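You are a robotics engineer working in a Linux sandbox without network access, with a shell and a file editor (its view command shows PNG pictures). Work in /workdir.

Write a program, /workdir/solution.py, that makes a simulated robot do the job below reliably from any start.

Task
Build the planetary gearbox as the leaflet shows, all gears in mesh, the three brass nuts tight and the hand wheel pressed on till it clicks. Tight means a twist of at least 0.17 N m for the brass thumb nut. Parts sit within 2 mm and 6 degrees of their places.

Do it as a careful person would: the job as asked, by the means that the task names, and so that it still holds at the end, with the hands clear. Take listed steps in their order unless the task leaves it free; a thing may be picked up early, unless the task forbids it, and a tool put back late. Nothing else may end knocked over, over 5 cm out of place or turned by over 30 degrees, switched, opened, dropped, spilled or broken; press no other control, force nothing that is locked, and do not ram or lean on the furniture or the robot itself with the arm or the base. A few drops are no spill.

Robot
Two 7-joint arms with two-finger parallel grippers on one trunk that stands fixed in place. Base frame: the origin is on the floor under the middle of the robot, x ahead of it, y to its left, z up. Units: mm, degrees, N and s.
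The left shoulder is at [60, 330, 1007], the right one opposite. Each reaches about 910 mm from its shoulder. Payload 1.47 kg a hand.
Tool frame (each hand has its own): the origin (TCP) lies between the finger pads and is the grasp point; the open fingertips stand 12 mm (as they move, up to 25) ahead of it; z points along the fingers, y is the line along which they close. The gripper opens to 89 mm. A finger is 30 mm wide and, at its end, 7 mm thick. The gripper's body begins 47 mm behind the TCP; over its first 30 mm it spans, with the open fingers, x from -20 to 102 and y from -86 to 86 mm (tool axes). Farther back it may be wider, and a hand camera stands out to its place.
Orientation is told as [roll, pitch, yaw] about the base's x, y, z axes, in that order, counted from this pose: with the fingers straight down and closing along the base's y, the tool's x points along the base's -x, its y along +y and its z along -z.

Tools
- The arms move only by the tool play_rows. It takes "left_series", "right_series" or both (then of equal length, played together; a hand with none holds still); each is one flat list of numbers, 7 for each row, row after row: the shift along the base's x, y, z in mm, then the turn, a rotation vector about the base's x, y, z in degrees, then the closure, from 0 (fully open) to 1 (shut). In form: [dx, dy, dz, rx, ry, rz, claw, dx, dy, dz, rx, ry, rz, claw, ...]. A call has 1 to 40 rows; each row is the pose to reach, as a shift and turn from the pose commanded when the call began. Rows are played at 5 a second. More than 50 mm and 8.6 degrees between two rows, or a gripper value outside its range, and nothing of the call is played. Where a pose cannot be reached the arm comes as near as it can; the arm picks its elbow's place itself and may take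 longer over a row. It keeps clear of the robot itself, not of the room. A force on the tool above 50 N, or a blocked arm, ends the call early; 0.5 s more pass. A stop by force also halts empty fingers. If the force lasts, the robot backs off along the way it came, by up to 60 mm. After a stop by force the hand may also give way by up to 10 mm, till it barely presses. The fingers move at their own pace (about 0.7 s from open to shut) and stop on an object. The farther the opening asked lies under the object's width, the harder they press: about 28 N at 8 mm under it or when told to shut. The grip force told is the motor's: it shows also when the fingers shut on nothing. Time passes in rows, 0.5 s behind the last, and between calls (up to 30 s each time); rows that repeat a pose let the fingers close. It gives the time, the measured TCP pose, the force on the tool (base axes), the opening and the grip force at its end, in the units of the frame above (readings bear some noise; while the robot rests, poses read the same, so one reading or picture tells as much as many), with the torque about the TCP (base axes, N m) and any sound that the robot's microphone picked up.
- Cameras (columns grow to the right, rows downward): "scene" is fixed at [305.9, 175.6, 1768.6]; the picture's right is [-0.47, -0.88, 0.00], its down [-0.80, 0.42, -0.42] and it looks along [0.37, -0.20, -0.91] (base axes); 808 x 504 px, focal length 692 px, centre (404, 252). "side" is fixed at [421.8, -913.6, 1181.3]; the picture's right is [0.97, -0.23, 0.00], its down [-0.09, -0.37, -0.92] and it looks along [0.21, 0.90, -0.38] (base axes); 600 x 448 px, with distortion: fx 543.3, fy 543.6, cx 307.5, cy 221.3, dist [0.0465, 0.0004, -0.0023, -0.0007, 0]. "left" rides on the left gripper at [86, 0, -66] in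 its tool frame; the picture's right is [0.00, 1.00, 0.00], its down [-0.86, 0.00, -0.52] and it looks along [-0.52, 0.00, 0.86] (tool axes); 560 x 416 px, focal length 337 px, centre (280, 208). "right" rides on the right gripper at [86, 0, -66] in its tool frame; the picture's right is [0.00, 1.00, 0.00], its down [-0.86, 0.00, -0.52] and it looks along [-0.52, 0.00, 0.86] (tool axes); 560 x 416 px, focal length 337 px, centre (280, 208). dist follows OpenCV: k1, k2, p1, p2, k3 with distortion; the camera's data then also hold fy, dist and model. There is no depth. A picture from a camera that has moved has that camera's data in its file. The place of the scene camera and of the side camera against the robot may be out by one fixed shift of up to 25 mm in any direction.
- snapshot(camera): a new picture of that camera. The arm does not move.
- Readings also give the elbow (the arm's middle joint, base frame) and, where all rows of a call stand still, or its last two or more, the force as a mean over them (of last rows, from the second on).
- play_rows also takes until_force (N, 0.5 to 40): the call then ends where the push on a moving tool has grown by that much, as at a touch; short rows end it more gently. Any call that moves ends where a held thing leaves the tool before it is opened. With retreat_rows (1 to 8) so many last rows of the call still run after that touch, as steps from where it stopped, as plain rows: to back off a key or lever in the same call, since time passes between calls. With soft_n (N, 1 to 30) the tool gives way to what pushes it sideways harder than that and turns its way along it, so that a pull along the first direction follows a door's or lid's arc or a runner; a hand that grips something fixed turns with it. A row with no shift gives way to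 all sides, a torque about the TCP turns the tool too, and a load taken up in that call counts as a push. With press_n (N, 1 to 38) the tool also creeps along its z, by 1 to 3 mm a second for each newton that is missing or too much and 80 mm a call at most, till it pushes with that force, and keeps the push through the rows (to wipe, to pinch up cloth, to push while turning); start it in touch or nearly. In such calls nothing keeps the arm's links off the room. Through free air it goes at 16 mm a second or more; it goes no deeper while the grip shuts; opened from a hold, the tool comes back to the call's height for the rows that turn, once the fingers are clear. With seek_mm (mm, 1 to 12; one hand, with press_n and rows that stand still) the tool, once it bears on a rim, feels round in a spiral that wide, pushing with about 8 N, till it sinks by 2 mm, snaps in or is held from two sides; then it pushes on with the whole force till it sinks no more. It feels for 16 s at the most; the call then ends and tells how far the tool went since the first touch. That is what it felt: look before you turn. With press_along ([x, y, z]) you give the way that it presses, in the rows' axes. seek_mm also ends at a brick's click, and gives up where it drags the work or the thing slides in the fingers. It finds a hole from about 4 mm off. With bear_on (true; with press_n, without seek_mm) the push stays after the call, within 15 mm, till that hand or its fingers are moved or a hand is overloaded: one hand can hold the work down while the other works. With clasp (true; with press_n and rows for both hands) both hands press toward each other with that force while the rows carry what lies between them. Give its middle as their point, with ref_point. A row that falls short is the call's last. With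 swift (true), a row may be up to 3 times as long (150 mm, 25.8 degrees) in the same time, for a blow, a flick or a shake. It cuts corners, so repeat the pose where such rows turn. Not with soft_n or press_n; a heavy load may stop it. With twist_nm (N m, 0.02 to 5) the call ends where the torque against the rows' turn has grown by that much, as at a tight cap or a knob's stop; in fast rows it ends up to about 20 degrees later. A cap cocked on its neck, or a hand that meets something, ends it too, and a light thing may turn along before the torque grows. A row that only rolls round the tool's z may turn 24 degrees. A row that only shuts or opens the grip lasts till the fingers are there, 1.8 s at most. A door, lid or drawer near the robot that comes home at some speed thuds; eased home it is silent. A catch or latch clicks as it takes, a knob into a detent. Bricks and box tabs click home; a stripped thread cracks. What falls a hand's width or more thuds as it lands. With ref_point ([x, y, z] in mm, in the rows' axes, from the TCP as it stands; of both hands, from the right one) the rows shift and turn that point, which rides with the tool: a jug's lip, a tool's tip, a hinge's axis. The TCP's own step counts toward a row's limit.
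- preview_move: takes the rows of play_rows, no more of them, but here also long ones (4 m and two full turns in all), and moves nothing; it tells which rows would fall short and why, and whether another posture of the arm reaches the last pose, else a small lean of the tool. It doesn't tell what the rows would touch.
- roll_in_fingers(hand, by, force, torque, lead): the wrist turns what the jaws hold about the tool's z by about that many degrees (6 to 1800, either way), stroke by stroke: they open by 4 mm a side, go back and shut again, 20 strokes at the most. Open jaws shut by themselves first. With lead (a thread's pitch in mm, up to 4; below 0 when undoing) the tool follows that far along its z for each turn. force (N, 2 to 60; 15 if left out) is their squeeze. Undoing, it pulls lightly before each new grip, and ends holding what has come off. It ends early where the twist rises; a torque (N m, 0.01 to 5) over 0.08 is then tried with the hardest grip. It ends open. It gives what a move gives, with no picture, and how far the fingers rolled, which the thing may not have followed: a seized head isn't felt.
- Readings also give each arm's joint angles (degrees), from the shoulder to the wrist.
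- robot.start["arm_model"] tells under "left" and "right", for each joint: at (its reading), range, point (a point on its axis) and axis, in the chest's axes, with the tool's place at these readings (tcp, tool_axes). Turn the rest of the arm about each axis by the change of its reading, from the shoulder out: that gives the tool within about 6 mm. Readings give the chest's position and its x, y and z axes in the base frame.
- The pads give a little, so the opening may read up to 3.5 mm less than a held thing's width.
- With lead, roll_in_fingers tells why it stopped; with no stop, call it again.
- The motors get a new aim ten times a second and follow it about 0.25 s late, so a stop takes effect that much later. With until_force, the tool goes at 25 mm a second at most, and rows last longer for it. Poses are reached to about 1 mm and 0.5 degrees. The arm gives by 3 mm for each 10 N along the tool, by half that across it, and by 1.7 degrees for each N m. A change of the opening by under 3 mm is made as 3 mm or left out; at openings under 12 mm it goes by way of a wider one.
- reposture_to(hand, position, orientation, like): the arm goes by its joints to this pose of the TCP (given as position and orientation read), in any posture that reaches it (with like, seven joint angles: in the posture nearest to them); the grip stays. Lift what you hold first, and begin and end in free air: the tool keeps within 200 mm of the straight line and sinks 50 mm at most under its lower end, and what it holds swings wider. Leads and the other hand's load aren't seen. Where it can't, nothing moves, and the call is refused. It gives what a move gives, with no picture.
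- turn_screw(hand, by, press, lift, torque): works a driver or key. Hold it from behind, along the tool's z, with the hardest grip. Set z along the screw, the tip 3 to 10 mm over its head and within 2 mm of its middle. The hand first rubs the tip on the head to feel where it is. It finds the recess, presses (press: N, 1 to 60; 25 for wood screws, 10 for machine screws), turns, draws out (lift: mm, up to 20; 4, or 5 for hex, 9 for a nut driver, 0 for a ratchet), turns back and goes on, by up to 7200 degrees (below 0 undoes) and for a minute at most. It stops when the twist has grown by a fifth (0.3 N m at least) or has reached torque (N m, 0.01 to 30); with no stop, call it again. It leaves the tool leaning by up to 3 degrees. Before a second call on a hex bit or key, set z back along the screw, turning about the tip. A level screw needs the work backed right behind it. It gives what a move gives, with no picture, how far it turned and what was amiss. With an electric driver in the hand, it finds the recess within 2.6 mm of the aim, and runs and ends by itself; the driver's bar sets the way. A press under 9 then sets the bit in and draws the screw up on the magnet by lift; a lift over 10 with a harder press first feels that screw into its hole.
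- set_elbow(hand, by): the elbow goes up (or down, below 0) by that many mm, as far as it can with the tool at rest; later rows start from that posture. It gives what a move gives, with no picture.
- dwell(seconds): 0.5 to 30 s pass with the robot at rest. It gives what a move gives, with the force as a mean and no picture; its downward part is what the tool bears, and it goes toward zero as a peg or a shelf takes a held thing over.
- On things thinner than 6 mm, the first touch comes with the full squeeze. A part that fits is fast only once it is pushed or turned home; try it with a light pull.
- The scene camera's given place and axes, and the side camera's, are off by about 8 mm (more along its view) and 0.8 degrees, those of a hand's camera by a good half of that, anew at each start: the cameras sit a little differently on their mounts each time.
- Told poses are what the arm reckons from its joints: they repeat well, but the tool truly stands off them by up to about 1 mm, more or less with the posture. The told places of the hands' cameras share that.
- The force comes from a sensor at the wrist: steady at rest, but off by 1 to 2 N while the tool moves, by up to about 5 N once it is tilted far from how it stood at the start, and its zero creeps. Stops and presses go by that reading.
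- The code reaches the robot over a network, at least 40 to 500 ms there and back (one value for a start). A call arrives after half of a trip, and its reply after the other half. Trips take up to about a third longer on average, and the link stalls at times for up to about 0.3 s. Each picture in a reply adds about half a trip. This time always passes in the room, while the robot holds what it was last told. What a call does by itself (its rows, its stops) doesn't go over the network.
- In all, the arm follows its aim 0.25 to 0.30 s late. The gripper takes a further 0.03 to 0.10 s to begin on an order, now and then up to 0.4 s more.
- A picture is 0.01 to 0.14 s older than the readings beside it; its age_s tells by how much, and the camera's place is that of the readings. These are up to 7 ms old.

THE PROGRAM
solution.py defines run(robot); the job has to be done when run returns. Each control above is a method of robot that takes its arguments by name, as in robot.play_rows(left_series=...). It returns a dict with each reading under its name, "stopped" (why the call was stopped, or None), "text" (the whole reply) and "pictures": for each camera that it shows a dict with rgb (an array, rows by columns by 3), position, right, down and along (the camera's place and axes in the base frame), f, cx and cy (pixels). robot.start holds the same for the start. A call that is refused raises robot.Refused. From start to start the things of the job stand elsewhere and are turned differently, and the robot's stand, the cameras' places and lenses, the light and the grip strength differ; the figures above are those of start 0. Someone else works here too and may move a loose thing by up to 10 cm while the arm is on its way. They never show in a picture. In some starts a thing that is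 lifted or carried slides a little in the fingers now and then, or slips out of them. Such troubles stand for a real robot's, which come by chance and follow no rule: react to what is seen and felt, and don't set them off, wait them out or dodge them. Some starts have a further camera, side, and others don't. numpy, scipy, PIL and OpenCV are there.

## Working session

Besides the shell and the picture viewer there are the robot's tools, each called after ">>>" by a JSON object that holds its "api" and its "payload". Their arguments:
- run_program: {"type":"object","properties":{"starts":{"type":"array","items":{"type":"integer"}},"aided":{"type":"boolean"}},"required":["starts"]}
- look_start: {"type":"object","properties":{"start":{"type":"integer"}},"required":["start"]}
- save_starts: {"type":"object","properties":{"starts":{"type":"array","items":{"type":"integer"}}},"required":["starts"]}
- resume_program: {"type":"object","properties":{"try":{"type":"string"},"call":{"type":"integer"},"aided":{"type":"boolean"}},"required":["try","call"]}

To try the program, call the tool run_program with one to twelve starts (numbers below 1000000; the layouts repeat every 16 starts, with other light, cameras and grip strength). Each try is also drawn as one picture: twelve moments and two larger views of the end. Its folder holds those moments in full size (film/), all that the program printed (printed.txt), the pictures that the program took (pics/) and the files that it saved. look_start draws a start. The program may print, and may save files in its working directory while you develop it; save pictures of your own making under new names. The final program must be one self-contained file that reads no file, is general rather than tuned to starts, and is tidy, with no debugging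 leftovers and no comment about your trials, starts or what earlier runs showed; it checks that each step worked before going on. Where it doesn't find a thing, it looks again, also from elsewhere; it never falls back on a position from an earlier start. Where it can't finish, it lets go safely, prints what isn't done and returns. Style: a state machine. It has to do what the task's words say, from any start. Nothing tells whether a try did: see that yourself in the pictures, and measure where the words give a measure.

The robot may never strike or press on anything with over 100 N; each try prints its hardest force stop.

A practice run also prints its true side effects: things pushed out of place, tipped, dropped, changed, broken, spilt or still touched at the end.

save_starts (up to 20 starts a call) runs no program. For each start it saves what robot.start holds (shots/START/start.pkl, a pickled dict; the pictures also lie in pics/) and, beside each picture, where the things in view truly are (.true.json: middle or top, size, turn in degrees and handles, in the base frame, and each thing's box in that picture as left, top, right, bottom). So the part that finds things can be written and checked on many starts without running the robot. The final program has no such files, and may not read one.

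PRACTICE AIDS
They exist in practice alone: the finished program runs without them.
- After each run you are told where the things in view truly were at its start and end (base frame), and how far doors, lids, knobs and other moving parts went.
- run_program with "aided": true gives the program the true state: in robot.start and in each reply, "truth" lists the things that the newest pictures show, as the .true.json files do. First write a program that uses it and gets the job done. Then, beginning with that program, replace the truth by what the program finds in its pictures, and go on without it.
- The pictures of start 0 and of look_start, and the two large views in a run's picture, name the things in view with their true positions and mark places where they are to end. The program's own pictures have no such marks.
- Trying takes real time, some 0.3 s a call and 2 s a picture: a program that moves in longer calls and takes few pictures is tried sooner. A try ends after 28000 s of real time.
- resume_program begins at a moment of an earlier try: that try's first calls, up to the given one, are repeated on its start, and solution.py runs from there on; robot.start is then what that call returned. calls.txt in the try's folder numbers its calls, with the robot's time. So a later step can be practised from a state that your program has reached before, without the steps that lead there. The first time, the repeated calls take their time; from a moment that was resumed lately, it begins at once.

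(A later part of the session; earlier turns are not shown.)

>>> {"api": "run_program", "payload": {"starts": [10], "aided": true}}

```text
start 10: the program ran to its end; ended at 59 s after 33 calls; force stops 0; side effects: none; picture: runs/024_start10/film.png
truly, at the start (base frame, mm): gearbox base middle [715.0, 30.0, 796.0], turned -90.0 degrees; large bearing middle [529.0, 120.0, 744.0], turned -115.0 degrees; output carrier middle [812.0, -80.0, 771.0], turned -93.0 degrees; middle carrier middle [718.0, -121.0, 768.0], turned 73.0 degrees; planet gear middle [551.0, 229.0, 759.0], turned -150.0 degrees; planet gear middle [668.0, 248.0, 759.0], turned -73.0 degrees; planet gear middle [668.0, 186.0, 759.0], turned -56.0 degrees; planet gear middle [593.0, 383.0, 745.0], turned 166.0 degrees; planet gear middle [619.0, 329.0, 759.0], turned -58.0 degrees; planet gear middle [604.0, 180.0, 759.0], turned -5.0 degrees; ring gear middle [749.0, 345.0, 763.0], turned -38.0 degrees; ring gear middle [783.0, 167.0, 763.0], turned -90.0 degrees; input sun gear middle [625.0, 91.0, 778.0], turned -128.0 degrees; gearbox cover middle [771.0, -229.0, 761.0], turned -99.0 degrees; small bearing middle [539.0, -21.0, 743.0], turned 96.0 degrees; shaft spacer middle [646.0, -242.0, 759.0], turned -93.0 degrees
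truly, at the end (base frame, mm): gearbox base middle [715.0, 30.0, 796.0], turned -90.0 degrees; large bearing middle [529.0, 120.0, 744.0], turned -115.0 degrees; output carrier middle [812.0, -80.0, 771.0], turned -93.0 degrees; middle carrier middle [718.0, -121.0, 768.0], turned 73.0 degrees; planet gear middle [551.0, 229.0, 759.0], turned -150.0 degrees; planet gear middle [668.0, 248.0, 759.0], turned -73.0 degrees; planet gear middle [668.0, 186.0, 759.0], turned -56.0 degrees; planet gear middle [593.0, 383.0, 745.0], turned 166.0 degrees; planet gear middle [619.0, 329.0, 759.0], turned -58.0 degrees; planet gear middle [604.0, 180.0, 759.0], turned -5.0 degrees; ring gear middle [749.0, 345.0, 763.0], turned -38.0 degrees; ring gear middle [783.0, 167.0, 763.0], turned -90.0 degrees; input sun gear middle [625.0, 91.0, 778.0], turned -128.0 degrees; gearbox cover middle [771.0, -229.0, 761.0], turned -99.0 degrees; small bearing middle [539.0, -21.0, 743.0], turned 96.0 degrees; shaft spacer middle [646.0, -242.0, 759.0], turned -93.0 degrees
```

```bash
cd /workdir; cut -c1-380 runs/024_start10/log.txt | grep -v '^  \*' | sed -e 's/  */ /g'
```

```text
at left [13.5, 27.6, 17.6, 88.8, -9.2, 64.9, 5.9] [232.1, 272.9, 1242.9] [589.6 55. 920.6] h-27.2 t179.8 t 10.9 | 
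rolled left [13.4, 27.6, 17.7, 88.9, -9.2, 64.9, 5.4] [232.1, 272.9, 1242.9] [589.2 55.3 920.1] h-27.7 t179.8 t 13.4 the jaws are shut, and hold nothing | 
rolled left [13.4, 27.6, 17.7, 88.9, -9.2, 64.9, 5.4] [232.1, 272.9, 1242.9] [589.2 55.3 920.1] h-27.7 t179.8 t 15.5 the jaws are shut, and hold nothing | 
rolled left [13.4, 27.6, 17.7, 88.9, -9.2, 64.9, 5.4] [232.1, 272.9, 1242.9] [589.2 55.3 920.1] h-27.7 t179.8 t 17.7 the jaws are shut, and hold nothing | 
up left [13.5, 26.2, 18.0, 85.1, -8.5, 69.9, 4.9] [226.0, 274.1, 1248.1] [589.6 55.5 955.7] h-27.7 t179.8 t 19.3 | 
moved left [10.1, 2.8, 19.6, 115.8, -4.0, 30.4, 5.1] [120.1, 301.2, 1297.0] [ 580.1 37.9 1029.9] h-27.3 t148.8 t 20.9 | 
elbow left [10.1, 2.8, 19.6, 115.8, -4.0, 30.4, 5.0] [120.1, 301.2, 1297.0] [ 580.2 37.9 1029.9] h-27.3 t148.8 t 21.8 | 
elbow left [10.1, 2.8, 19.6, 115.8, -4.0, 30.4, 5.0] [120.1, 301.2, 1297.0] [ 580.2 37.9 1029.8] h-27.3 t148.8 t 22.8 | 
moved left [10.1, 2.8, 19.6, 115.8, -4.0, 30.4, 5.0] [120.1, 301.2, 1297.0] [ 580.2 37.9 1029.9] h-27.3 t148.8 t 23.6 | 
back left [13.3, 26.6, 18.0, 85.3, -8.6, 69.5, 5.2] [227.0, 273.9, 1247.0] [591. 56.2 951.7] h-27.3 t179.9 t 25.1 | 
elbow -60 left [-20.2, 48.4, 73.2, 83.0, -46.4, 82.2, 26.2] [293.1, 362.0, 1190.0] [590.3 56.7 950.2] h-27.2 t179.9 t 26.8 | 
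elbow -100 left [-20.8, 74.5, 102.0, 80.4, -76.3, 104.1, 35.7] [339.1, 381.0, 1095.9] [590.3 56.3 950.1] h-27.2 t180.0 t 28.2 | 
elbow 300 left [21.5, 25.7, 7.3, 85.6, -3.2, 69.0, 2.0] [219.2, 260.0, 1248.0] [589.9 55.8 950.1] h-27.4 t179.9 t 30.4 | 
elbow 300 left [21.4, 25.7, 7.5, 85.5, -3.4, 69.1, 2.1] [220.0, 260.0, 1248.0] [590.1 55.9 950.6] h-27.3 t179.9 t 31.4 | 
at right [11.7, 28.2, 19.9, 88.5, -10.5, 65.2, 6.6] [234.0, -276.0, 1242.1] [590.7 -55.6 920.2] h27.3 t179.7 t 40.5 | 
rolled right [11.7, 28.1, 19.9, 88.6, -10.5, 65.2, 6.6] [234.0, -276.0, 1242.1] [590.5 -55.6 920.1] h27.3 t179.7 t 43.1 the jaws are shut, and hold nothing | 
up right [11.8, 26.7, 20.2, 84.8, -9.8, 70.2, 6.1] [228.0, -276.1, 1247.0] [590.3 -55.1 954.8] h27.3 t179.8 t 44.8 | 
elbow right [11.8, 26.8, 20.2, 84.8, -9.8, 70.2, 6.1] [227.9, -276.2, 1246.0] [590.3 -55.3 954.6] h27.3 t179.7 t 45.7 | 
elbow right [11.8, 26.8, 20.2, 84.8, -9.8, 70.2, 6.1] [227.9, -276.2, 1246.0] [590.3 -55.3 954.6] h27.3 t179.7 t 46.7 | 
moved right [4.6, -0.7, 21.5, 119.6, 1.9, 29.9, -2.7] [104.1, -306.9, 1301.0] [ 579.2 -74.4 1030.2] h27.3 t148.9 t 48.1 | 
back right [11.1, 26.7, 20.7, 85.7, -9.6, 69.3, 6.0] [228.9, -278.0, 1247.1] [589.5 -55.7 950.5] h27.2 t179.8 t 49.6 | 
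elbow -60 right [-20.7, 49.0, 74.1, 83.2, -47.1, 82.4, 26.4] [293.9, -364.0, 1188.2] [590.2 -56.5 950.5] h27.3 t179.8 t 51.3 | 
elbow -100 right [-20.7, 76.5, 104.3, 80.9, -78.5, 105.6, 36.2] [341.9, -381.9, 1087.9] [589.5 -56.2 950.4] h27.3 t179.6 t 52.6 | 
elbow 300 right [2.3, 28.7, 32.4, 85.7, -15.8, 70.1, 9.6] [238.2, -294.9, 1243.2] [589.8 -56.3 950.6] h27.3 t179.8 t 54.6 | 
elbow 300 right [15.3, 25.9, 15.2, 86.1, -7.0, 68.8, 4.3] [223.9, -271.1, 1248.0] [589.9 -56.6 950.6] h27.3 t179.8 t 55.8 | 
```

```bash
cd /workdir; wc -l dev/src/*; ls runs | tail -15
```

```text
12 parallel starts at 419MB each were cut off (4GB box); now 226MB. run 021_start36 clean success.
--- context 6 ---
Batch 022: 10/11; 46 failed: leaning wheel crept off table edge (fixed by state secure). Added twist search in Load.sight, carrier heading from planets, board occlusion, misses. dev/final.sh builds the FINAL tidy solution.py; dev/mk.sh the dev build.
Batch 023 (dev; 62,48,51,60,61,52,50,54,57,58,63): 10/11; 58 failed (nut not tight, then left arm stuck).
     9 dev/src/00_head.py
   105 dev/src/10_geom.py
   313 dev/src/20_models.py
   214 dev/src/30_vision.py
   167 dev/src/40_arm.py
   194 dev/src/50_bench.py
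   179 dev/src/55_grasp.py
   460 dev/src/60_finding.py
   196 dev/src/70_setup.py
   153 dev/src/75_gearbox.py
   396 dev/src/80_skills.py
   260 dev/src/90_job.py
  2646 total
022_start43
022_start46
022_start47
023_start48
023_start50
023_start51
023_start52
023_start54
023_start57
023_start58
023_start60
023_start61
023_start62
023_start63
024_start10
```

```bash
cd /workdir; cat dev/src/60_finding.py dev/src/70_setup.py
```

```text
# ---------------------------------------------------------------- finding things

# Colours are log ratios of red and of blue to green, counted from those of the board; shadows hardly change them.
WOOD = vec(0.33, -0.28)
GREY = vec(0.16, 0.04)
HUES = {"teal": 180, "blue": 135, "yellow": -76, "orange": -37, "red": -2}
TINTS = {
    RING: ("teal",), OUTPUT_CARRIER: ("blue",), MIDDLE_CARRIER: ("yellow",), NUT: ("yellow", "grey"),
    PLANET: ("orange",), WHEEL: ("red",), BASE: ("grey",), COVER: ("grey",), STAND: ("grey",),
    LARGE_BEARING: ("grey",), SUN: ("grey",), SMALL_BEARING: ("grey", "red"), SPACER: ("grey",),
}
SHINY = (LARGE_BEARING, SMALL_BEARING, SUN)


def disc(radius):
    return cv2.getStructuringElement(cv2.MORPH_ELLIPSE, (2 * int(round(radius)) + 1,) * 2)


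def opened(mask, radius):
    return cv2.morphologyEx(mask.astype(np.uint8), cv2.MORPH_OPEN, disc(radius))


def length(image):
    return np.hypot(image[..., 0], image[..., 1])


def wood_colour(light, chroma):
    """The commonest colour among the brighter pixels of a wide picture."""
    colours = chroma[light > np.median(light)]
    counts, *edges = np.histogram2d(*colours.T, bins=50, range=[(-1, 1), (-1.4, 0.6)])
    peak = np.unravel_index(cv2.GaussianBlur(counts, (0, 0), 1).argmax(), counts.shape)
    guess = vec(edges[0][peak[0]], edges[1][peak[1]]) + 0.02
    return np.median(colours[norm(colours - guess, axis=1) < 0.1], 0)


def find_board(view):
    """The pose of the board's top in a wide picture; its known length tells how far below the camera it is."""
    light, chroma = view.colours()
    wood = wood_colour(light, chroma)
    brightness = np.median(light[length(chroma - wood) < 0.08])
    green = (length(chroma - wood + WOOD) < 0.14) & (light > brightness - 0.9)
    _, labels, stats, _ = cv2.connectedComponentsWithStats(opened(green, 3))
    for label in 1 + np.argsort(-stats[1:, cv2.CC_STAT_AREA])[:3]:
        spots = view.on_level(np.argwhere(labels == label)[:, ::-1], view.eye[2] - 1000)
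        corners = cv2.boxPoints(cv2.minAreaRect(spots[:, :2].astype(np.float32)))
        short, long = sorted((corners[1] - corners[0], corners[2] - corners[1]), key=norm)
        middle = view.eye + (vec(*corners.mean(0), spots[0, 2]) - view.eye) * 2 * BOARD_HALF[1] / norm(long)
        if abs(norm(short) / norm(long) - BOARD_HALF[0] / BOARD_HALF[1]) < 0.05:
            pose = frame(middle, join(wrap(bearing_of(short), 180)))
            pose = fit(BOARD, pose, [view], vec(30, 30, 30, 0.01, 0.01, 5), spans=(5, 4, 3, 2))
            if support(BOARD, pose, [view]) > 0.3:
                return pose
    return None


def find_leaflet(view, board):
    """The leaflet's pose, from the step between paper and wood along its lower edge and its sides."""
    light, chroma = view.colours()
    paper = np.clip(length(chroma - wood_colour(light, chroma)) / 0.2, 0, 1).astype(np.float32)
    half = LEAFLET_SIZE[0] / 2
    border = [(0, y, 0, 0, 1) for y in np.linspace(-half + 8, half - 8, 24)]
    border += [(0, side * half, z, -side, 0) for z in np.linspace(10, 130, 8) for side in (1, -1)]
    border = np.array(border)
    inward = np.c_[0 * border[:, 0], border[:, 3:]] * 5
    places = carry(board, np.array([(BOARD_HALF[0] + x, y, -BOARD_THICKNESS)
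                                    for x in range(5, 160, 4) for y in range(-240, 241, 5)]))
    best = (-1, None)
    for heading in np.arange(-26, 26.1, 2) + heading_of(board):
        axes = turn(UP * heading) @ turn((0, LEAFLET_LEAN, 0))
        inner, outer = (view.lookup(paper, places[:, None] + (border[:, :3] + way) @ axes.T)
                        for way in (inward, -inward))
        step = (inner - outer).mean(1)
        if step.max() > best[0]:
            best = (step.max(), frame(places[step.argmax()], axes))
    return fit(LEAFLET, best[1], [view], vec(5, 5, 0.01, 0.01, 0.01, 1), spans=(3, 2, 2))


def read(bench, view):
    """Mark what the view shows: 1 for a thing, -1 for bare board or table, 0 where there is no telling."""
    view.board, to_board = bench.board, inverse(bench.board)
    eye = carry(to_board, view.eye).astype(np.float32)
    rays = (view.rays(view.pixels()) @ to_board[:3, :3].T).astype(np.float32)
    top, foot = (eye[:2] + rays[..., :2] * (z - eye[2]) / np.minimum(rays[..., 2:], -0.05)
                 for z in (0, -BOARD_THICKNESS))
    fringe = 1.5 + 1.5 / view.scale(view.on_level(view.centre, bench.level))
    depth, foot_depth = (np.minimum(*np.moveaxis(BOARD_HALF - abs(spots), -1, 0)) for spots in (top, foot))
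    on_board, on_table = depth > fringe, depth < -fringe
    view.on_side = ~on_board & (foot_depth > -fringe)
    clear = ~masked_off(bench, view)
    view.known = clear & (on_board | cv2.inRange(foot, *map(tuple, bench.table)).astype(bool))
    chroma, light, wood = against_background(view, view.known & on_board, view.known & on_table & ~view.on_side)
    along = chroma @ wood / (wood @ wood)
    from_board = np.maximum(length(chroma) / 0.09, light / 0.6)
    from_wood = length(chroma - np.clip(along, 0.9, 1.35)[..., None] * wood) / 0.19
    from_either = length(chroma - np.clip(along, 0, 1.5)[..., None] * wood) / 0.2
    apart = np.where(on_board, from_board, np.where(on_table, from_wood, from_either))
    usual = cv2.medianBlur(cv2.resize(light, None, fx=1 / 12, fy=1 / 12, interpolation=cv2.INTER_AREA), 5)
    dimness = cv2.resize(np.clip(usual, -0.6, 0.3), light.shape[::-1]) - light
    apart = np.maximum(apart, dimness / np.where(view.on_side, 1.8, 1.05))
    view.foreground = np.clip(4 * (apart - 1), np.clip(4 * dimness - 1.5, -1, -0.1), 1).astype(np.float32) * view.known
    view.wooden = np.where(clear, np.where((from_wood < 1) & (light > -1), 1, -1), 0).astype(np.int8)
    offset = chroma - GREY.astype(np.float32)
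    nearest = np.argmax([offset @ polar(1, angle)[:2].astype(np.float32) for angle in HUES.values()], 0)
    view.tints = np.where(length(offset) > 0.3, nearest, len(HUES)).astype(np.uint8)
    view.likeness = {}


def tinted(view, tint):
    return (view.tints == [*HUES, "grey"].index(tint)).view(np.uint8)


def against_background(view, on_board, on_table):
    """The view's colours and brightness counted from the bare board's, and the colour of the wood."""
    light, chroma = view.colours()
    areas = [area[::3, ::3] for area in (on_board, on_table)]
    board, wood = (np.median(chroma[::3, ::3][area], 0) if area.sum() > 400 else None for area in areas)
    if board is None:
        board = 0 * WOOD if wood is None else wood - WOOD
    if wood is None or norm(wood - board - WOOD) > 0.2:
        wood = board + WOOD
    lights = light[::3, ::3][areas[0] | areas[1]]
    brightness = np.percentile(lights, 60) if len(lights) else np.median(light)
    return chroma - np.float32(board), light - np.float32(brightness), np.float32(wood - board)


def table_around(bench, views):
    """How far the table's top goes on before and beside the board, as far as that matters."""
    table = bench.table.copy()
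    for end, axis in ((0, 0), (0, 1), (1, 1)):
        away = np.arange(8, 170.0)
        local = np.full((len(away), 60, 3), -BOARD_THICKNESS)
        local[..., axis] = (2 * end - 1) * (BOARD_HALF[axis] + away[:, None])
        local[..., 1 - axis] = np.linspace(-1, 1, 60) * BOARD_HALF[1 - axis]
        votes = sum(view.lookup(np.float32(view.wooden), carry(bench.board, local)).sum(1) for view in views)
        table[end, axis] = local[max(np.cumsum(votes).argmax() - 2, 0), 0, axis]
    return table


def masked_off(bench, view):
    """The pixels taken up by the hand, the leaflet and the prop behind it."""
    coarse = view.pixels(4)
    rays = view.rays(coarse.reshape(-1, 2))
    to_sheet = inverse(bench.leaflet)
    eye, local = carry(to_sheet, view.eye), rays @ to_sheet[:3, :3].T
    spot = eye - local * eye[0] / np.maximum(local[:, :1], 1e-3)
    mask = (abs(spot[:, 1:] - (0, LEAFLET_SIZE[1] / 2)) < LEAFLET_SIZE / 2 + 9).all(1)
    foot = carry(inverse(level_pose(bench.leaflet)), view.on_level(coarse.reshape(-1, 2), bench.leaflet[2, 3]))
    mask |= (foot[:, 0] > 0) & (abs(foot[:, 1]) < LEAFLET_SIZE[0] / 2 + 12 + foot[:, 0])
    mask |= view.behind_fingers(view.eye + 400 * rays, margin=2.5)
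    mask = mask.reshape(coarse.shape[:2]).astype(np.float32)
    return cv2.resize(mask, view.rgb.shape[1::-1]) > 0.2


def likeness(view, shape):
    """The foreground, where it has the colour of a part. Bright steel mirrors the ground, so that counts less."""
    key = TINTS[shape], shape in SHINY
    if key not in view.likeness:
        matching = np.any([tinted(view, tint) for tint in TINTS[shape]], 0)
        values = np.where(matching | (view.foreground < 0), view.foreground, -0.15 * view.foreground)
        view.likeness = {key: np.maximum(values, -0.4 if shape in SHINY else -1)}
    return view.likeness[key]


def cell_of(shape):
    return max(0.7, shape.size / 16)


def square_grid(count):
    steps = np.arange(-count, count + 1.0)
    return np.stack(np.meshgrid(steps, steps), -1)


def facing_plane(view, place):
    """Two directions across the line of sight to a place."""
    sight = unit(place - view.eye)
    across = unit(np.cross(view.axes[:, 1], sight))
    return np.array([across, np.cross(sight, across)])


def silhouette(view, shape, pose, points):
    """Which of the points lie on a line of sight through the part."""
    to_part = inverse(pose)
    beyond = carry(to_part, view.eye + 2 * (points.reshape(-1, 3) - view.eye))
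    return shape.hides(beyond, carry(to_part, view.eye), margin=0.3).reshape(points.shape[:-1])


def likely_poses(shape, near, reach, views, attitudes, levels):
    """For each attitude the resting pose whose silhouettes cover most of the part's colour, the best first."""
    step = cell_of(shape)
    inner = int(shape.size / step) + 2
    outer = int((reach + 25) / step)
    shifts = square_grid(int(reach / step)).reshape(-1, 2) * step
    shifts = np.c_[shifts, 0 * shifts[:, 0]][norm(shifts, axis=1) <= reach]
    levels, patches = levels(near + shifts, shape.radius), []
    for view in views:
        basis = facing_plane(view, near)
        patch = view.lookup(likeness(view, shape), near + square_grid(inner + outer) @ basis * step)
        patches.append((view, basis, patch, near + square_grid(inner) @ basis * step))
    found = []
    for axes in attitudes:
        pose = frame(near - axes[:, 2] * shape.height / 2, axes)
        lowest = shape.lowest(pose)
        moves = np.vstack([shifts[where] + UP * (level - lowest) for level, where in levels])
        total = np.zeros(len(moves))
        for view, basis, patch, plane in patches:
            cover = cv2.matchTemplate(patch, silhouette(view, shape, pose, plane).astype(np.float32), cv2.TM_CCORR)
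            sight = near - view.eye
            cells = moves @ basis.T / step / (1 + moves @ sight / (sight @ sight))[:, None]
            columns, rows = np.clip(np.round(cells).astype(int) + outer, 0, 2 * outer).T
            total += cover[rows, columns]
        found.append((total.max(), shifted(pose, moves[total.argmax()])))
    return [pose for _, pose in sorted(found, key=lambda item: -item[0])]


def best_heading(shape, pose, views, others, span=2):
    if not shape.period:
        return pose
    step = np.degrees(0.7 * span / views[0].scale(pose[:3, 3]) / min(shape.radius, 50))
    turns = np.linspace(0, shape.period, int(np.ceil(shape.period / step)), endpoint=False)
    return max((pose @ spin(angle) for angle in turns), key=lambda p: support(shape, p, views, others, span))


class Match:
    """A part fitted to the views from a rough pose, and rated by how well they bear it out."""

    def __init__(self, shape, pose, views, others, slack, spans):
        self.shape = shape
        self.pose, seen = fit_with_play(shape, pose, views, slack, spans, others)
        shares = np.concatenate([confirmed(view, shape, pose, others) for pose, view in zip(seen, views)])
        self.support = shares.sum() / max(len(shares), 25)
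        evidence = max((shares - 0.25).sum() / len(views), 1)
        self.discord = max(norm((pose - self.pose)[:3, 3]) for pose in seen)
        values, in_colour = np.concatenate([coverage(shape, pose, view) for pose, view in zip(seen, views)], 1)
        self.fill = values.sum() / max(np.maximum(abs(values), 0.2).sum(), 1)
        self.area = np.maximum(values, 0).sum() * cell_of(shape) ** 2 / len(views)
        self.coloured = in_colour.sum() > 0.06 * (values > 0).sum()
        self.standing = tilt_of(self.pose) < 0.1
        self.merit = (0.6 * self.support + 0.25 * np.log(evidence) + 0.15 * self.fill + 0.2 * np.log(max(self.area, 1))
                      - 0.05 * max(self.discord - 1, 0) + 0.09 * self.standing)

    @property
    def body(self):
        """How well the part's colour fills its outline; very clear edges make up for some of that."""
        return self.fill + max(self.support - 0.6, 0)

    @property
    def likely(self):
        return self.support > 0.4 and self.body > 0.15 and self.coloured and self.discord < 5

    @property
    def sure(self):
        return self.likely and self.support > 0.56 and self.body > 0.3


def coverage(shape, pose, view):
    """The likeness within a part's silhouette, and where that shows the part's main tint."""
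    step, middle = cell_of(shape), shape.middle(pose)
    plane = middle + square_grid(int(shape.size / step) + 2) @ facing_plane(view, middle) * step
    values, in_colour = (view.lookup(image, plane) for image in (likeness(view, shape), tinted(view, TINTS[shape][0])))
    return np.array([values, in_colour * (values > 0)])[:, silhouette(view, shape, pose, plane)]


def settled(bench, shape, pose, views, others):
    """The match for a pose that is nearly right; a part that stands on the board or the table stands level."""
    slack = vec(6, 6, 4 if len(views) > 1 else 0.2, 6, 6, 20)
    match = Match(shape, pose, views, others, slack, (4, 3, 2, 2))
    if shape.reversible and tilt_of(match.pose) > 90:
        match.pose = shape.reversed(match.pose)
    middle = shape.middle(match.pose)
    floor = float(bench.floor(middle))
    if tilt_of(match.pose) < 12 and abs(middle[2] - shape.height / 2 - floor) < 4.5:
        upright = level_pose(shifted(match.pose, middle - match.pose[:3, 3]))
        upright[2, 3] = floor
        standing = Match(shape, upright, views, others, vec(6, 6, 0.001, 0.001, 0.001, 20), (4, 3, 2, 2))
        feet = carry(standing.pose, shape.skin[shape.skin[:, 2] < BOARD_THICKNESS - 1])
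        if standing.support > match.support - 0.06 and bench.floor(feet + (middle - feet) * 0.1).max() <= floor:
            return standing
    return match


def refine(bench, shape, pose, views, others):
    """The match for a rough pose. One view alone cannot tell a part's height."""
    slack = vec(6, 6, 4 if len(views) > 1 else 0.2, 6, 6, 20)
    wide = int(np.clip(3 * views[0].scale(pose[:3, 3]), 3, 8))
    pose = best_heading(shape, pose, views, others, wide)
    pose, seen = fit_with_play(shape, pose, views, slack, (wide, wide, 4, 3), others)
< truncated lines 287-368 >
...dComponentsWithStats(opened(mask, 1.6 * scale))
        found += [Blob(bench, view, tint, labels == k) for k in range(1, count) if stats[k, 4] > 45 * scale ** 2]
    return [blob for blob in found if blob.area > 55 and view.on_side[blob.where].mean() < 0.8]


def identify(bench, blob, views):
    """The best match of any part that a blob may belong to."""
    shapes = [shape for shape, tints in TINTS.items()
              if blob.tint in tints and shape is not BASE and blob.area > 0.3 * shape.radius ** 2]
    if not shapes:
        return None
    views = views_of(bench, blob.place, min(blob.radius, 45), views) or [blob.view]
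    matches = []
    for attitudes in (flat_attitudes, leaning_attitudes):
        for shape in shapes:
            reach = min(abs(blob.radius - shape.radius), 30) + shape.height / 3 + 9
            matches.append(search(bench, shape, blob.place, reach, views, attitudes(shape)))
        matches.sort(key=lambda match: -match.merit - match.coloured)
        if matches[0].sure and matches[0].standing and matches[0].area > 0.7 * blob.area:
            return matches[0]
    matches = [polish(bench, match, views) for match in matches[:3] if match.merit > matches[0].merit - 0.4]
    return max((match for match in matches if match.likely), key=lambda match: match.merit, default=None)


def clutter(blob):
    """A stand-in for something that is no part of the job, to keep the hands off it."""
    shape = Shape("clutter", min(1.5 * blob.radius, 45))
    outline = np.unique(np.round((blob.spots - blob.place)[:, :2] / 4), axis=0) * 4
    shape.skin = np.array([(x, y, z) for x, y in outline for z in np.linspace(2, shape.height, 5)])
    return Thing(shape, frame(blob.place - UP * 9), doubt=2.0)


def still_there(bench, thing, views):
    """Whether the views leave room for a thing where it was; two of them also correct its pose."""
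    views = views_of(bench, thing.middle, min(thing.shape.radius, 45), views, thing)
    if not views or thing.shape not in TINTS:
        return not views
    if len(views) == 1:
        return coverage(thing.shape, thing.pose, views[0])[0].sum() >= 0
    match = settled(bench, thing.shape, thing.pose, views, bench.blockers(thing.middle, thing))
    if match.sure:
        thing.pose, thing.doubt = match.pose, 0.0
    return match.sure


def examine(bench, thing, views):
    """Make sure of how a part lies, from close views of it."""
    shape = thing.shape
    match = settled(bench, shape, thing.pose, views, bench.blockers(thing.middle, thing))
    if not (match.standing and match.support > 0.7):
        rivals = [search(bench, shape, thing.middle, 8, views, attitudes(shape), thing)
                  for attitudes in (flat_attitudes, leaning_attitudes)]
        match = polish(bench, max([match] + rivals, key=lambda match: match.merit), views, thing)
    thing.pose = match.pose
    return match.sure


def changes(view, before, level):
    """Where a view differs from an earlier one from about the same place, as a foreground."""
    earlier = before.lookup(before.tone, view.on_level(view.pixels(), level))
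    earlier *= np.median(view.tone / np.maximum(earlier, 1), (0, 1))
    excess = np.maximum(cv2.erode(earlier, disc(1)) - view.tone, view.tone - cv2.dilate(earlier, disc(1)))
    return np.clip(excess.max(2) / 5 - 1, -0.5, 1)


def update(bench, views, near=UP, reach=np.inf):
    """Bring the loose things within some reach of a place up to date with what the views show."""
    bench.things = [thing for thing in bench.things
                    if norm((thing.middle - near)[:2]) > reach or still_there(bench, thing, views)]
    explained = {view: np.zeros_like(view.tints) for view in views}
    for view, thing in itertools.product(views, bench.around()):
        stamp(explained[view], view, thing)
    blobs = [blob for view in views for blob in blobs_in(bench, view, explained[view])
             if norm((blob.place - near)[:2]) < reach + 20]
    unknown = []
    for blob in sorted(blobs, key=lambda blob: (blob.cut, blob.tint == "grey", -blob.area)):
        if (explained[blob.view][blob.where] > 0).mean() > 0.5:
            continue
        if sum(norm(other.place - blob.place) < 15 for other in unknown) > 1:
            continue
        match = identify(bench, blob, views)
        if match and not bench.overlaps(match.shape, match.pose):
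            thing = bench.add(match.shape, match.pose)
            for view in views:
                stamp(explained[view], view, thing)
        else:
            unknown.append(blob)
    for blob in unknown:
        votes = [view.lookup(view.foreground * (1 - explained[view]), blob.spots[None, ::3]).mean() for view in views]
        if blob.area > 120 and sum(vote > 0.3 for vote in votes) > 1 and sum(votes) > 0:
            bench.things.append(clutter(blob))
            for view in views:
                stamp(explained[view], view, bench.things[-1])
# ---------------------------------------------------------------- getting about and looking

FINGERS_SHUT = 24.8
SHARP_SUPPORT = 0.78


class Worker:
    """Both arms at the bench: moving about safely and looking at things."""

    def __init__(self, robot):
        self.robot = robot
        self.arms = [Arm(robot, "left"), Arm(robot, "right")]
        self.bench = None
        self.misses = 0

    def travel(self, arm, goal, opening=None, load=None, without=None):
        """Take the hand to a pose over everything in the way, with the other arm parked."""
        for other in self.arms:
            if other is not arm and norm(other.aim[:3, 3] - other.rest_pose()[:3, 3]) > 30:
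                self.park(other)
        gap = arm.gap if opening is None else max(opening, arm.gap)
        if not arm.follow(self.bench.route(arm, goal, gap, load, without), opening):
            raise Trouble(f"the {arm.side} arm did not get through")

    def park(self, arm):
        if not arm.follow(self.bench.route(arm, arm.rest_pose(), arm.gap)):
            raise Trouble(f"the {arm.side} arm did not get back")
        if abs(arm.reading("joint angles")[2]) > 15:
            arm.reposture()

    def look(self, arm):
        view = arm.look()
        read(self.bench, view)
        return view

    def look_from(self, arm, pose, opening=WIDEST):
        self.travel(arm, pose, opening)
        return self.look(arm)

    def overhead(self, arm, target, distance, lean=31):
        """A pose with the camera more or less straight above a target."""
        return arm.within_reach(arm.viewpoint(target, distance, arm.azimuth(target), arm.lean(target, lean)))

    def wide_views(self):
        """Views of the whole bench: from the scene camera first, then from the raised hands."""
        for _ in range(2):
            yield View(self.robot.snapshot(camera="scene")["pictures"]["scene"])
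        for arm in self.arms:
            ahead = arm.shoulder * (1, 0, 1) + (540, 0, 200)
            if arm.move(arm.within_reach(frame(ahead, tool_axes(0, (0, -38, 0)))), 0):
                yield arm.look()
            arm.reposture()

    def find_bench(self):
        for view in self.wide_views():
            board = find_board(view)
            if board is not None:
                bench = Bench(board)
                bench.leaflet = find_leaflet(view, board)
                read(bench, view)
                match = find_base(bench, view, board[:3, 3], 200)
                if match.likely:
                    bench.base = Thing(BASE, match.pose)
                    self.bench = bench
                    return
        raise Trouble("the board and the base are not to be seen")

    def calibrate_hand(self, arm):
        """Find the hand camera's true mount from views all round the base, and the board's height by touch."""
        bench = self.bench
        for distance in (330, 290, 370):
            arm.mount, arm.clarity = np.eye(4), 1.0
            views = [self.look_from(arm, self.overhead(arm, bench.base.pose[:3, 3], distance))]
            matches = [find_base(bench, views[0], bench.base.pose[:3, 3], 120, range(-40, 41, 20))]
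            if not matches[0].likely:
                continue
            bench.follow_base(matches[0].pose)
            heading = heading_of(bench.base.pose)
            for pose in bench.viewpoints(arm, carry(bench.base.pose, UP * HOUSING_TOP), 215)[::2]:
                views.append(self.look_from(arm, pose))
                matches.append(find_base(bench, views[-1], bench.base.pose[:3, 3], 45, (-6, 6), [heading]))
            views, sightings = zip(*[(view, match.pose) for view, match in zip(views, matches) if match.likely])
            pose, arm.mount = calibrate(views, sightings, bench.base.pose, level_known=False)
            shares = [support(BASE, pose, [view]) for view in views]
            if len(views) < 4 or min(shares) < max(0.38, 0.75 * np.median(shares)):
                continue
            bench.follow_base(pose)
            read(bench, views[0])
            level = self.touch_board(arm, views[0])
            pose, arm.mount = calibrate(views, [pose] * len(views), shifted(pose, UP * (level - bench.level)), True)
            bench.follow_base(pose)
            arm.clarity = np.clip(np.median(shares) / SHARP_SUPPORT, 0.65, 1)
            for view in views:
                view.clarity = arm.clarity
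            return list(views)
        raise Trouble(f"the {arm.side} camera could not be set on the base")

    def touch_board(self, arm, view):
        """The height of the board, felt with shut fingers on a spot that the view shows to be bare."""
        bench = self.bench
        around = np.array([polar(r, angle) for r in (0, 10, 20, 30) for angle in range(0, 360, 20)])
        spots = carry(bench.board, np.array([(x, y, 0) for x in range(-115, 0, 10) for y in range(-250, 251, 10)]))
        bare = (view.lookup(view.foreground, spots[:, None] + around) < -0.5).mean(1)
        tools = [frame(spot + UP * fingertip(0), tool_axes(arm.azimuth(spot)))
                 for spot in spots[np.lexsort((norm(spots - bench.base.middle, axis=1), -np.round(bare, 1)))]]
        tried = []
        for tool in tools:
            above = shifted(tool, UP * 16)
            if len(tried) > 2 or any(norm(tool[:3, 3] - place) < 30 for place in tried) or not arm.reaches(above, 20):
                continue
            if bench.clearance(above, 0, bench.cloud(tool[:3, 3], 200)) < 14:
                continue
            tried.append(tool[:3, 3])
            self.travel(arm, above, 0)
            arm.shift(-UP * 30, stride=1.2, until_force=4)
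            arm.shift(-UP * 1.5)
            level, felt = arm.pose[2, 3] - FINGERS_SHUT, arm.force[2] > 1.5
            arm.shift(UP * 30)
            if felt and abs(level - bench.level) < 9:
                return level
        raise Trouble("the board could not be felt")

    def survey_views(self, arm, shift=0):
        """Views from above of the arm's half of the bench."""
        places = [(-192, 110, 310, 22), (-192, 330, 310, 22), (60, 330, 330, 31), (60, 110, 330, 31)]
        targets = [(carry(self.bench.board, vec(x, arm.sign * (y + shift), 0)), *rest) for x, y, *rest in places]
        return [self.look_from(arm, self.overhead(arm, *target), 0) for target in targets]

    def set_up(self):
        """Set both hand cameras on the base, and take stock of the bench."""
        for arm in self.arms:
            arm.reposture()
        self.find_bench()
        bench, views, wide = self.bench, [], []
        for arm in self.arms:
            views += self.calibrate_hand(arm)
            wide += self.survey_views(arm)
        views += wide
        bench.board = fit(BOARD, bench.board, views, vec(10, 10, 0.01, 0.01, 0.01, 2), (10, 7, 5, 3, 2))
        for view in wide:
            read(bench, view)
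        bench.table = table_around(bench, wide)
        for view in views:
            read(bench, view)
        update(bench, views)

    def nearest_arm(self, place):
        return min(self.arms, key=lambda arm: norm(place - arm.shoulder))

    def close_views(self, arm, place, distance=165, without=None):
        """Two views of a place, from sides that differ and with little in the way; from others after a miss."""
        points = place + np.array([polar(12, angle) for angle in range(0, 360, 45)])
        rated = []
        for pose in self.bench.viewpoints(arm, place, distance):
            eye = (pose @ arm.camera)[:3, 3]
            hidden = sum(shape.hides(carry(inverse(other), points), carry(inverse(other), eye)).mean()
                         for shape, other in self.bench.blockers(place, without))
            swivel = abs(wrap(bearing_of(pose[:3, 0]) - arm.azimuth(place)))
            rated.append((3 * hidden + norm(eye - place) / 100 + swivel / 400, eye - place, pose))
        pairs = [(a[0] + b[0] + max(0, 36 - angle_between(a[1], b[1])) / 12, a[2], b[2])
                 for a, b in itertools.combinations(rated, 2)]
        if not pairs:
            raise Trouble("there is no room for a close look")
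        pair = sorted(pairs, key=lambda pair: pair[0])[min(self.misses % 6, len(pairs) - 1)]
        poses = sorted(pair[1:], key=lambda pose: angle_between(pose[:3, 0], arm.aim[:3, 0]))
        return [self.look_from(arm, pose) for pose in poses]

    def inspect(self, thing):
        """Look closely where a part was last seen. Gives the part as it lies there now, if it does."""
        bench, place = self.bench, thing.middle
        views = self.close_views(self.nearest_arm(place), place, 155 + thing.shape.radius, thing)
        update(bench, views, place, 55 + thing.shape.radius)
        found = min(bench.loose(thing.shape), key=lambda other: norm(other.middle - place), default=None)
        if found is None or norm(found.middle - place) > 25:
            return None
        if not examine(bench, found, views):
            bench.things.remove(found)
            return None
        return found

    def look_around(self, place):
        """Look over the surroundings of a place from higher up."""
        update(self.bench, self.close_views(self.nearest_arm(place), place, 310), place, 150)


def find_base(bench, view, near, reach, heights=(0,), headings=range(0, 90, 10)):
    """The best match of the base in one view, standing at one of the heights above the board as known."""
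    matches = []
    for level in bench.level + np.array(heights):
        middle = view.on_level(view.project(near * FLAT + UP * (bench.level + 20)), level + 20) + UP * 22
        pose = likely_poses(BASE, middle, reach, [view], [join(heading) for heading in headings],
                            lambda middles, _: [(level, slice(None))])[0]
        slack = vec(30, 30, 15 if len(heights) > 1 else 0.1, 0.1, 0.1, 30)
        matches += [Match(BASE, pose @ spin(quarter), [view], (), slack, (9, 7, 5, 4, 3, 2))
                    for quarter in range(0, 360, 90)]
    return max(matches, key=lambda match: match.support)
```

```bash
cd /workdir; sed -n 278,375p dev/src/60_finding.py
```

```text
    return match


def refine(bench, shape, pose, views, others):
    """The match for a rough pose. One view alone cannot tell a part's height."""
    slack = vec(6, 6, 4 if len(views) > 1 else 0.2, 6, 6, 20)
    wide = int(np.clip(3 * views[0].scale(pose[:3, 3]), 3, 8))
    pose = best_heading(shape, pose, views, others, wide)
    pose, seen = fit_with_play(shape, pose, views, slack, (wide, wide, 4, 3), others)
    pose = pose @ inverse(seen[0]) @ best_heading(shape, seen[0], views[:1], others)
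    return settled(bench, shape, pose, views, others)


def flat_attitudes(shape):
    return [np.eye(3)] + ([] if shape.reversible else [turn((180, 0, 0))])


def leaning_attitudes(shape):
    tilts = (8, 16, 26) if shape.radius > 45 else range(15, 91 if shape.reversible else 151, 15)
    return [turn(polar(tilt, way)) for tilt in tilts for way in range(0, 360, 20)]


def search(bench, shape, near, reach, views, attitudes, without=None):
    """The best match of a part lying near a place in one of the attitudes."""
    poses = []
    for pose in likely_poses(shape, near, reach, views, attitudes, bench.levels):
        apart = all(angle_between(pose[:3, 2], other[:3, 2]) > 300 / shape.size for other in poses)
        if len(poses) < 5 and apart:
            poses.append(pose)
    others = bench.blockers(near, without)
    return max((refine(bench, shape, pose, views, others) for pose in poses), key=lambda match: match.merit)


def polish(bench, match, views, without=None):
    """Shake a match out of the false fits that look-alike edges offer."""
    shape, random = match.shape, np.random.default_rng(0)
    others = bench.blockers(shape.middle(match.pose), without)
    since_better = 0
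    while since_better < (8 if match.sure else 20) and match.support < 0.8:
        step = random.normal(size=6) * np.repeat((1.6, 130 / shape.size), 3)
        other = refine(bench, shape, nudged(match.pose, shape.middle(match.pose), np.eye(3), step), views, others)
        since_better = 0 if other.merit > match.merit + 0.015 else since_better + 1
        match = max(match, other, key=lambda match: match.merit)
    return match


def views_of(bench, place, radius, views, without=None):
    """Up to three views that show a place well, from sides that differ."""
    points = place + np.array([polar(radius, angle, z) for angle in range(0, 360, 45) for z in (-6, 10)])
    others = [item for item in bench.blockers(place, without) if norm((item[1][:3, 3] - place)[:2]) > radius + 10]
    rated = [(view.shows(points, others).mean(), view) for view in views]
    rated = [(share ** 4 * unit(view.eye - place)[2] / norm(view.eye - place), view)
             for share, view in rated if share > 0.6]
    chosen = []
    for _, view in sorted(rated, key=lambda item: -item[0]):
        if len(chosen) < 3 and all(angle_between(view.eye - place, other.eye - place) > 12 for other in chosen):
            chosen.append(view)
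    return chosen


def stamp(mask, view, thing):
    """Mark the pixels that a thing accounts for."""
    points = carry(thing.pose, thing.shape.skin)
    radius = (3.5 + thing.doubt) * view.scale(thing.middle)
    pixels = view.project(points)
    pixels = pixels[((pixels > -radius) & (pixels < view.size + radius)).all(1)]
    for x, y in np.unique(np.round(pixels / 2).astype(int), axis=0) * 2:
        cv2.circle(mask, (int(x), int(y)), int(radius + 1.5), 1, -1)


class Blob:
    """A patch of one colour that nothing known accounts for."""

    def __init__(self, bench, view, tint, mask):
        self.view, self.tint, self.where = view, tint, np.nonzero(mask)
        pixels = np.argwhere(mask)[:, ::-1]
        self.spots = view.on_level(pixels, float(bench.floor(view.on_level(pixels.mean(0), bench.level))) + 9)
        self.place = self.spots.mean(0)
        self.radius = norm(self.spots - self.place, axis=1).max()
        self.area = len(pixels) / view.scale(self.place) ** 2
        self.cut = view.known[cv2.dilate(mask.astype(np.uint8), disc(2)) > 0].mean() < 0.98 or (
            (pixels.min(0) < 2) | (pixels.max(0) > view.size - 3)).any()


def blobs_in(bench, view, explained):
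    scale = view.scale(view.on_level(view.centre, bench.level))
    fresh = (view.foreground > 0) & (explained == 0)
    found = []
    for tint in [*HUES, "grey"]:
        mask = cv2.morphologyEx(tinted(view, tint) * fresh, cv2.MORPH_CLOSE, disc(1.2 * scale))
        count, labels, stats, _ = cv2.connectedComponentsWithStats(opened(mask, 1.6 * scale))
        found += [Blob(bench, view, tint, labels == k) for k in range(1, count) if stats[k, 4] > 45 * scale ** 2]
    return [blob for blob in found if blob.area > 55 and view.on_side[blob.where].mean() < 0.8]


def identify(bench, blob, views):
    """The best match of any part that a blob may belong to."""
    shapes = [shape for shape, tints in TINTS.items()
```

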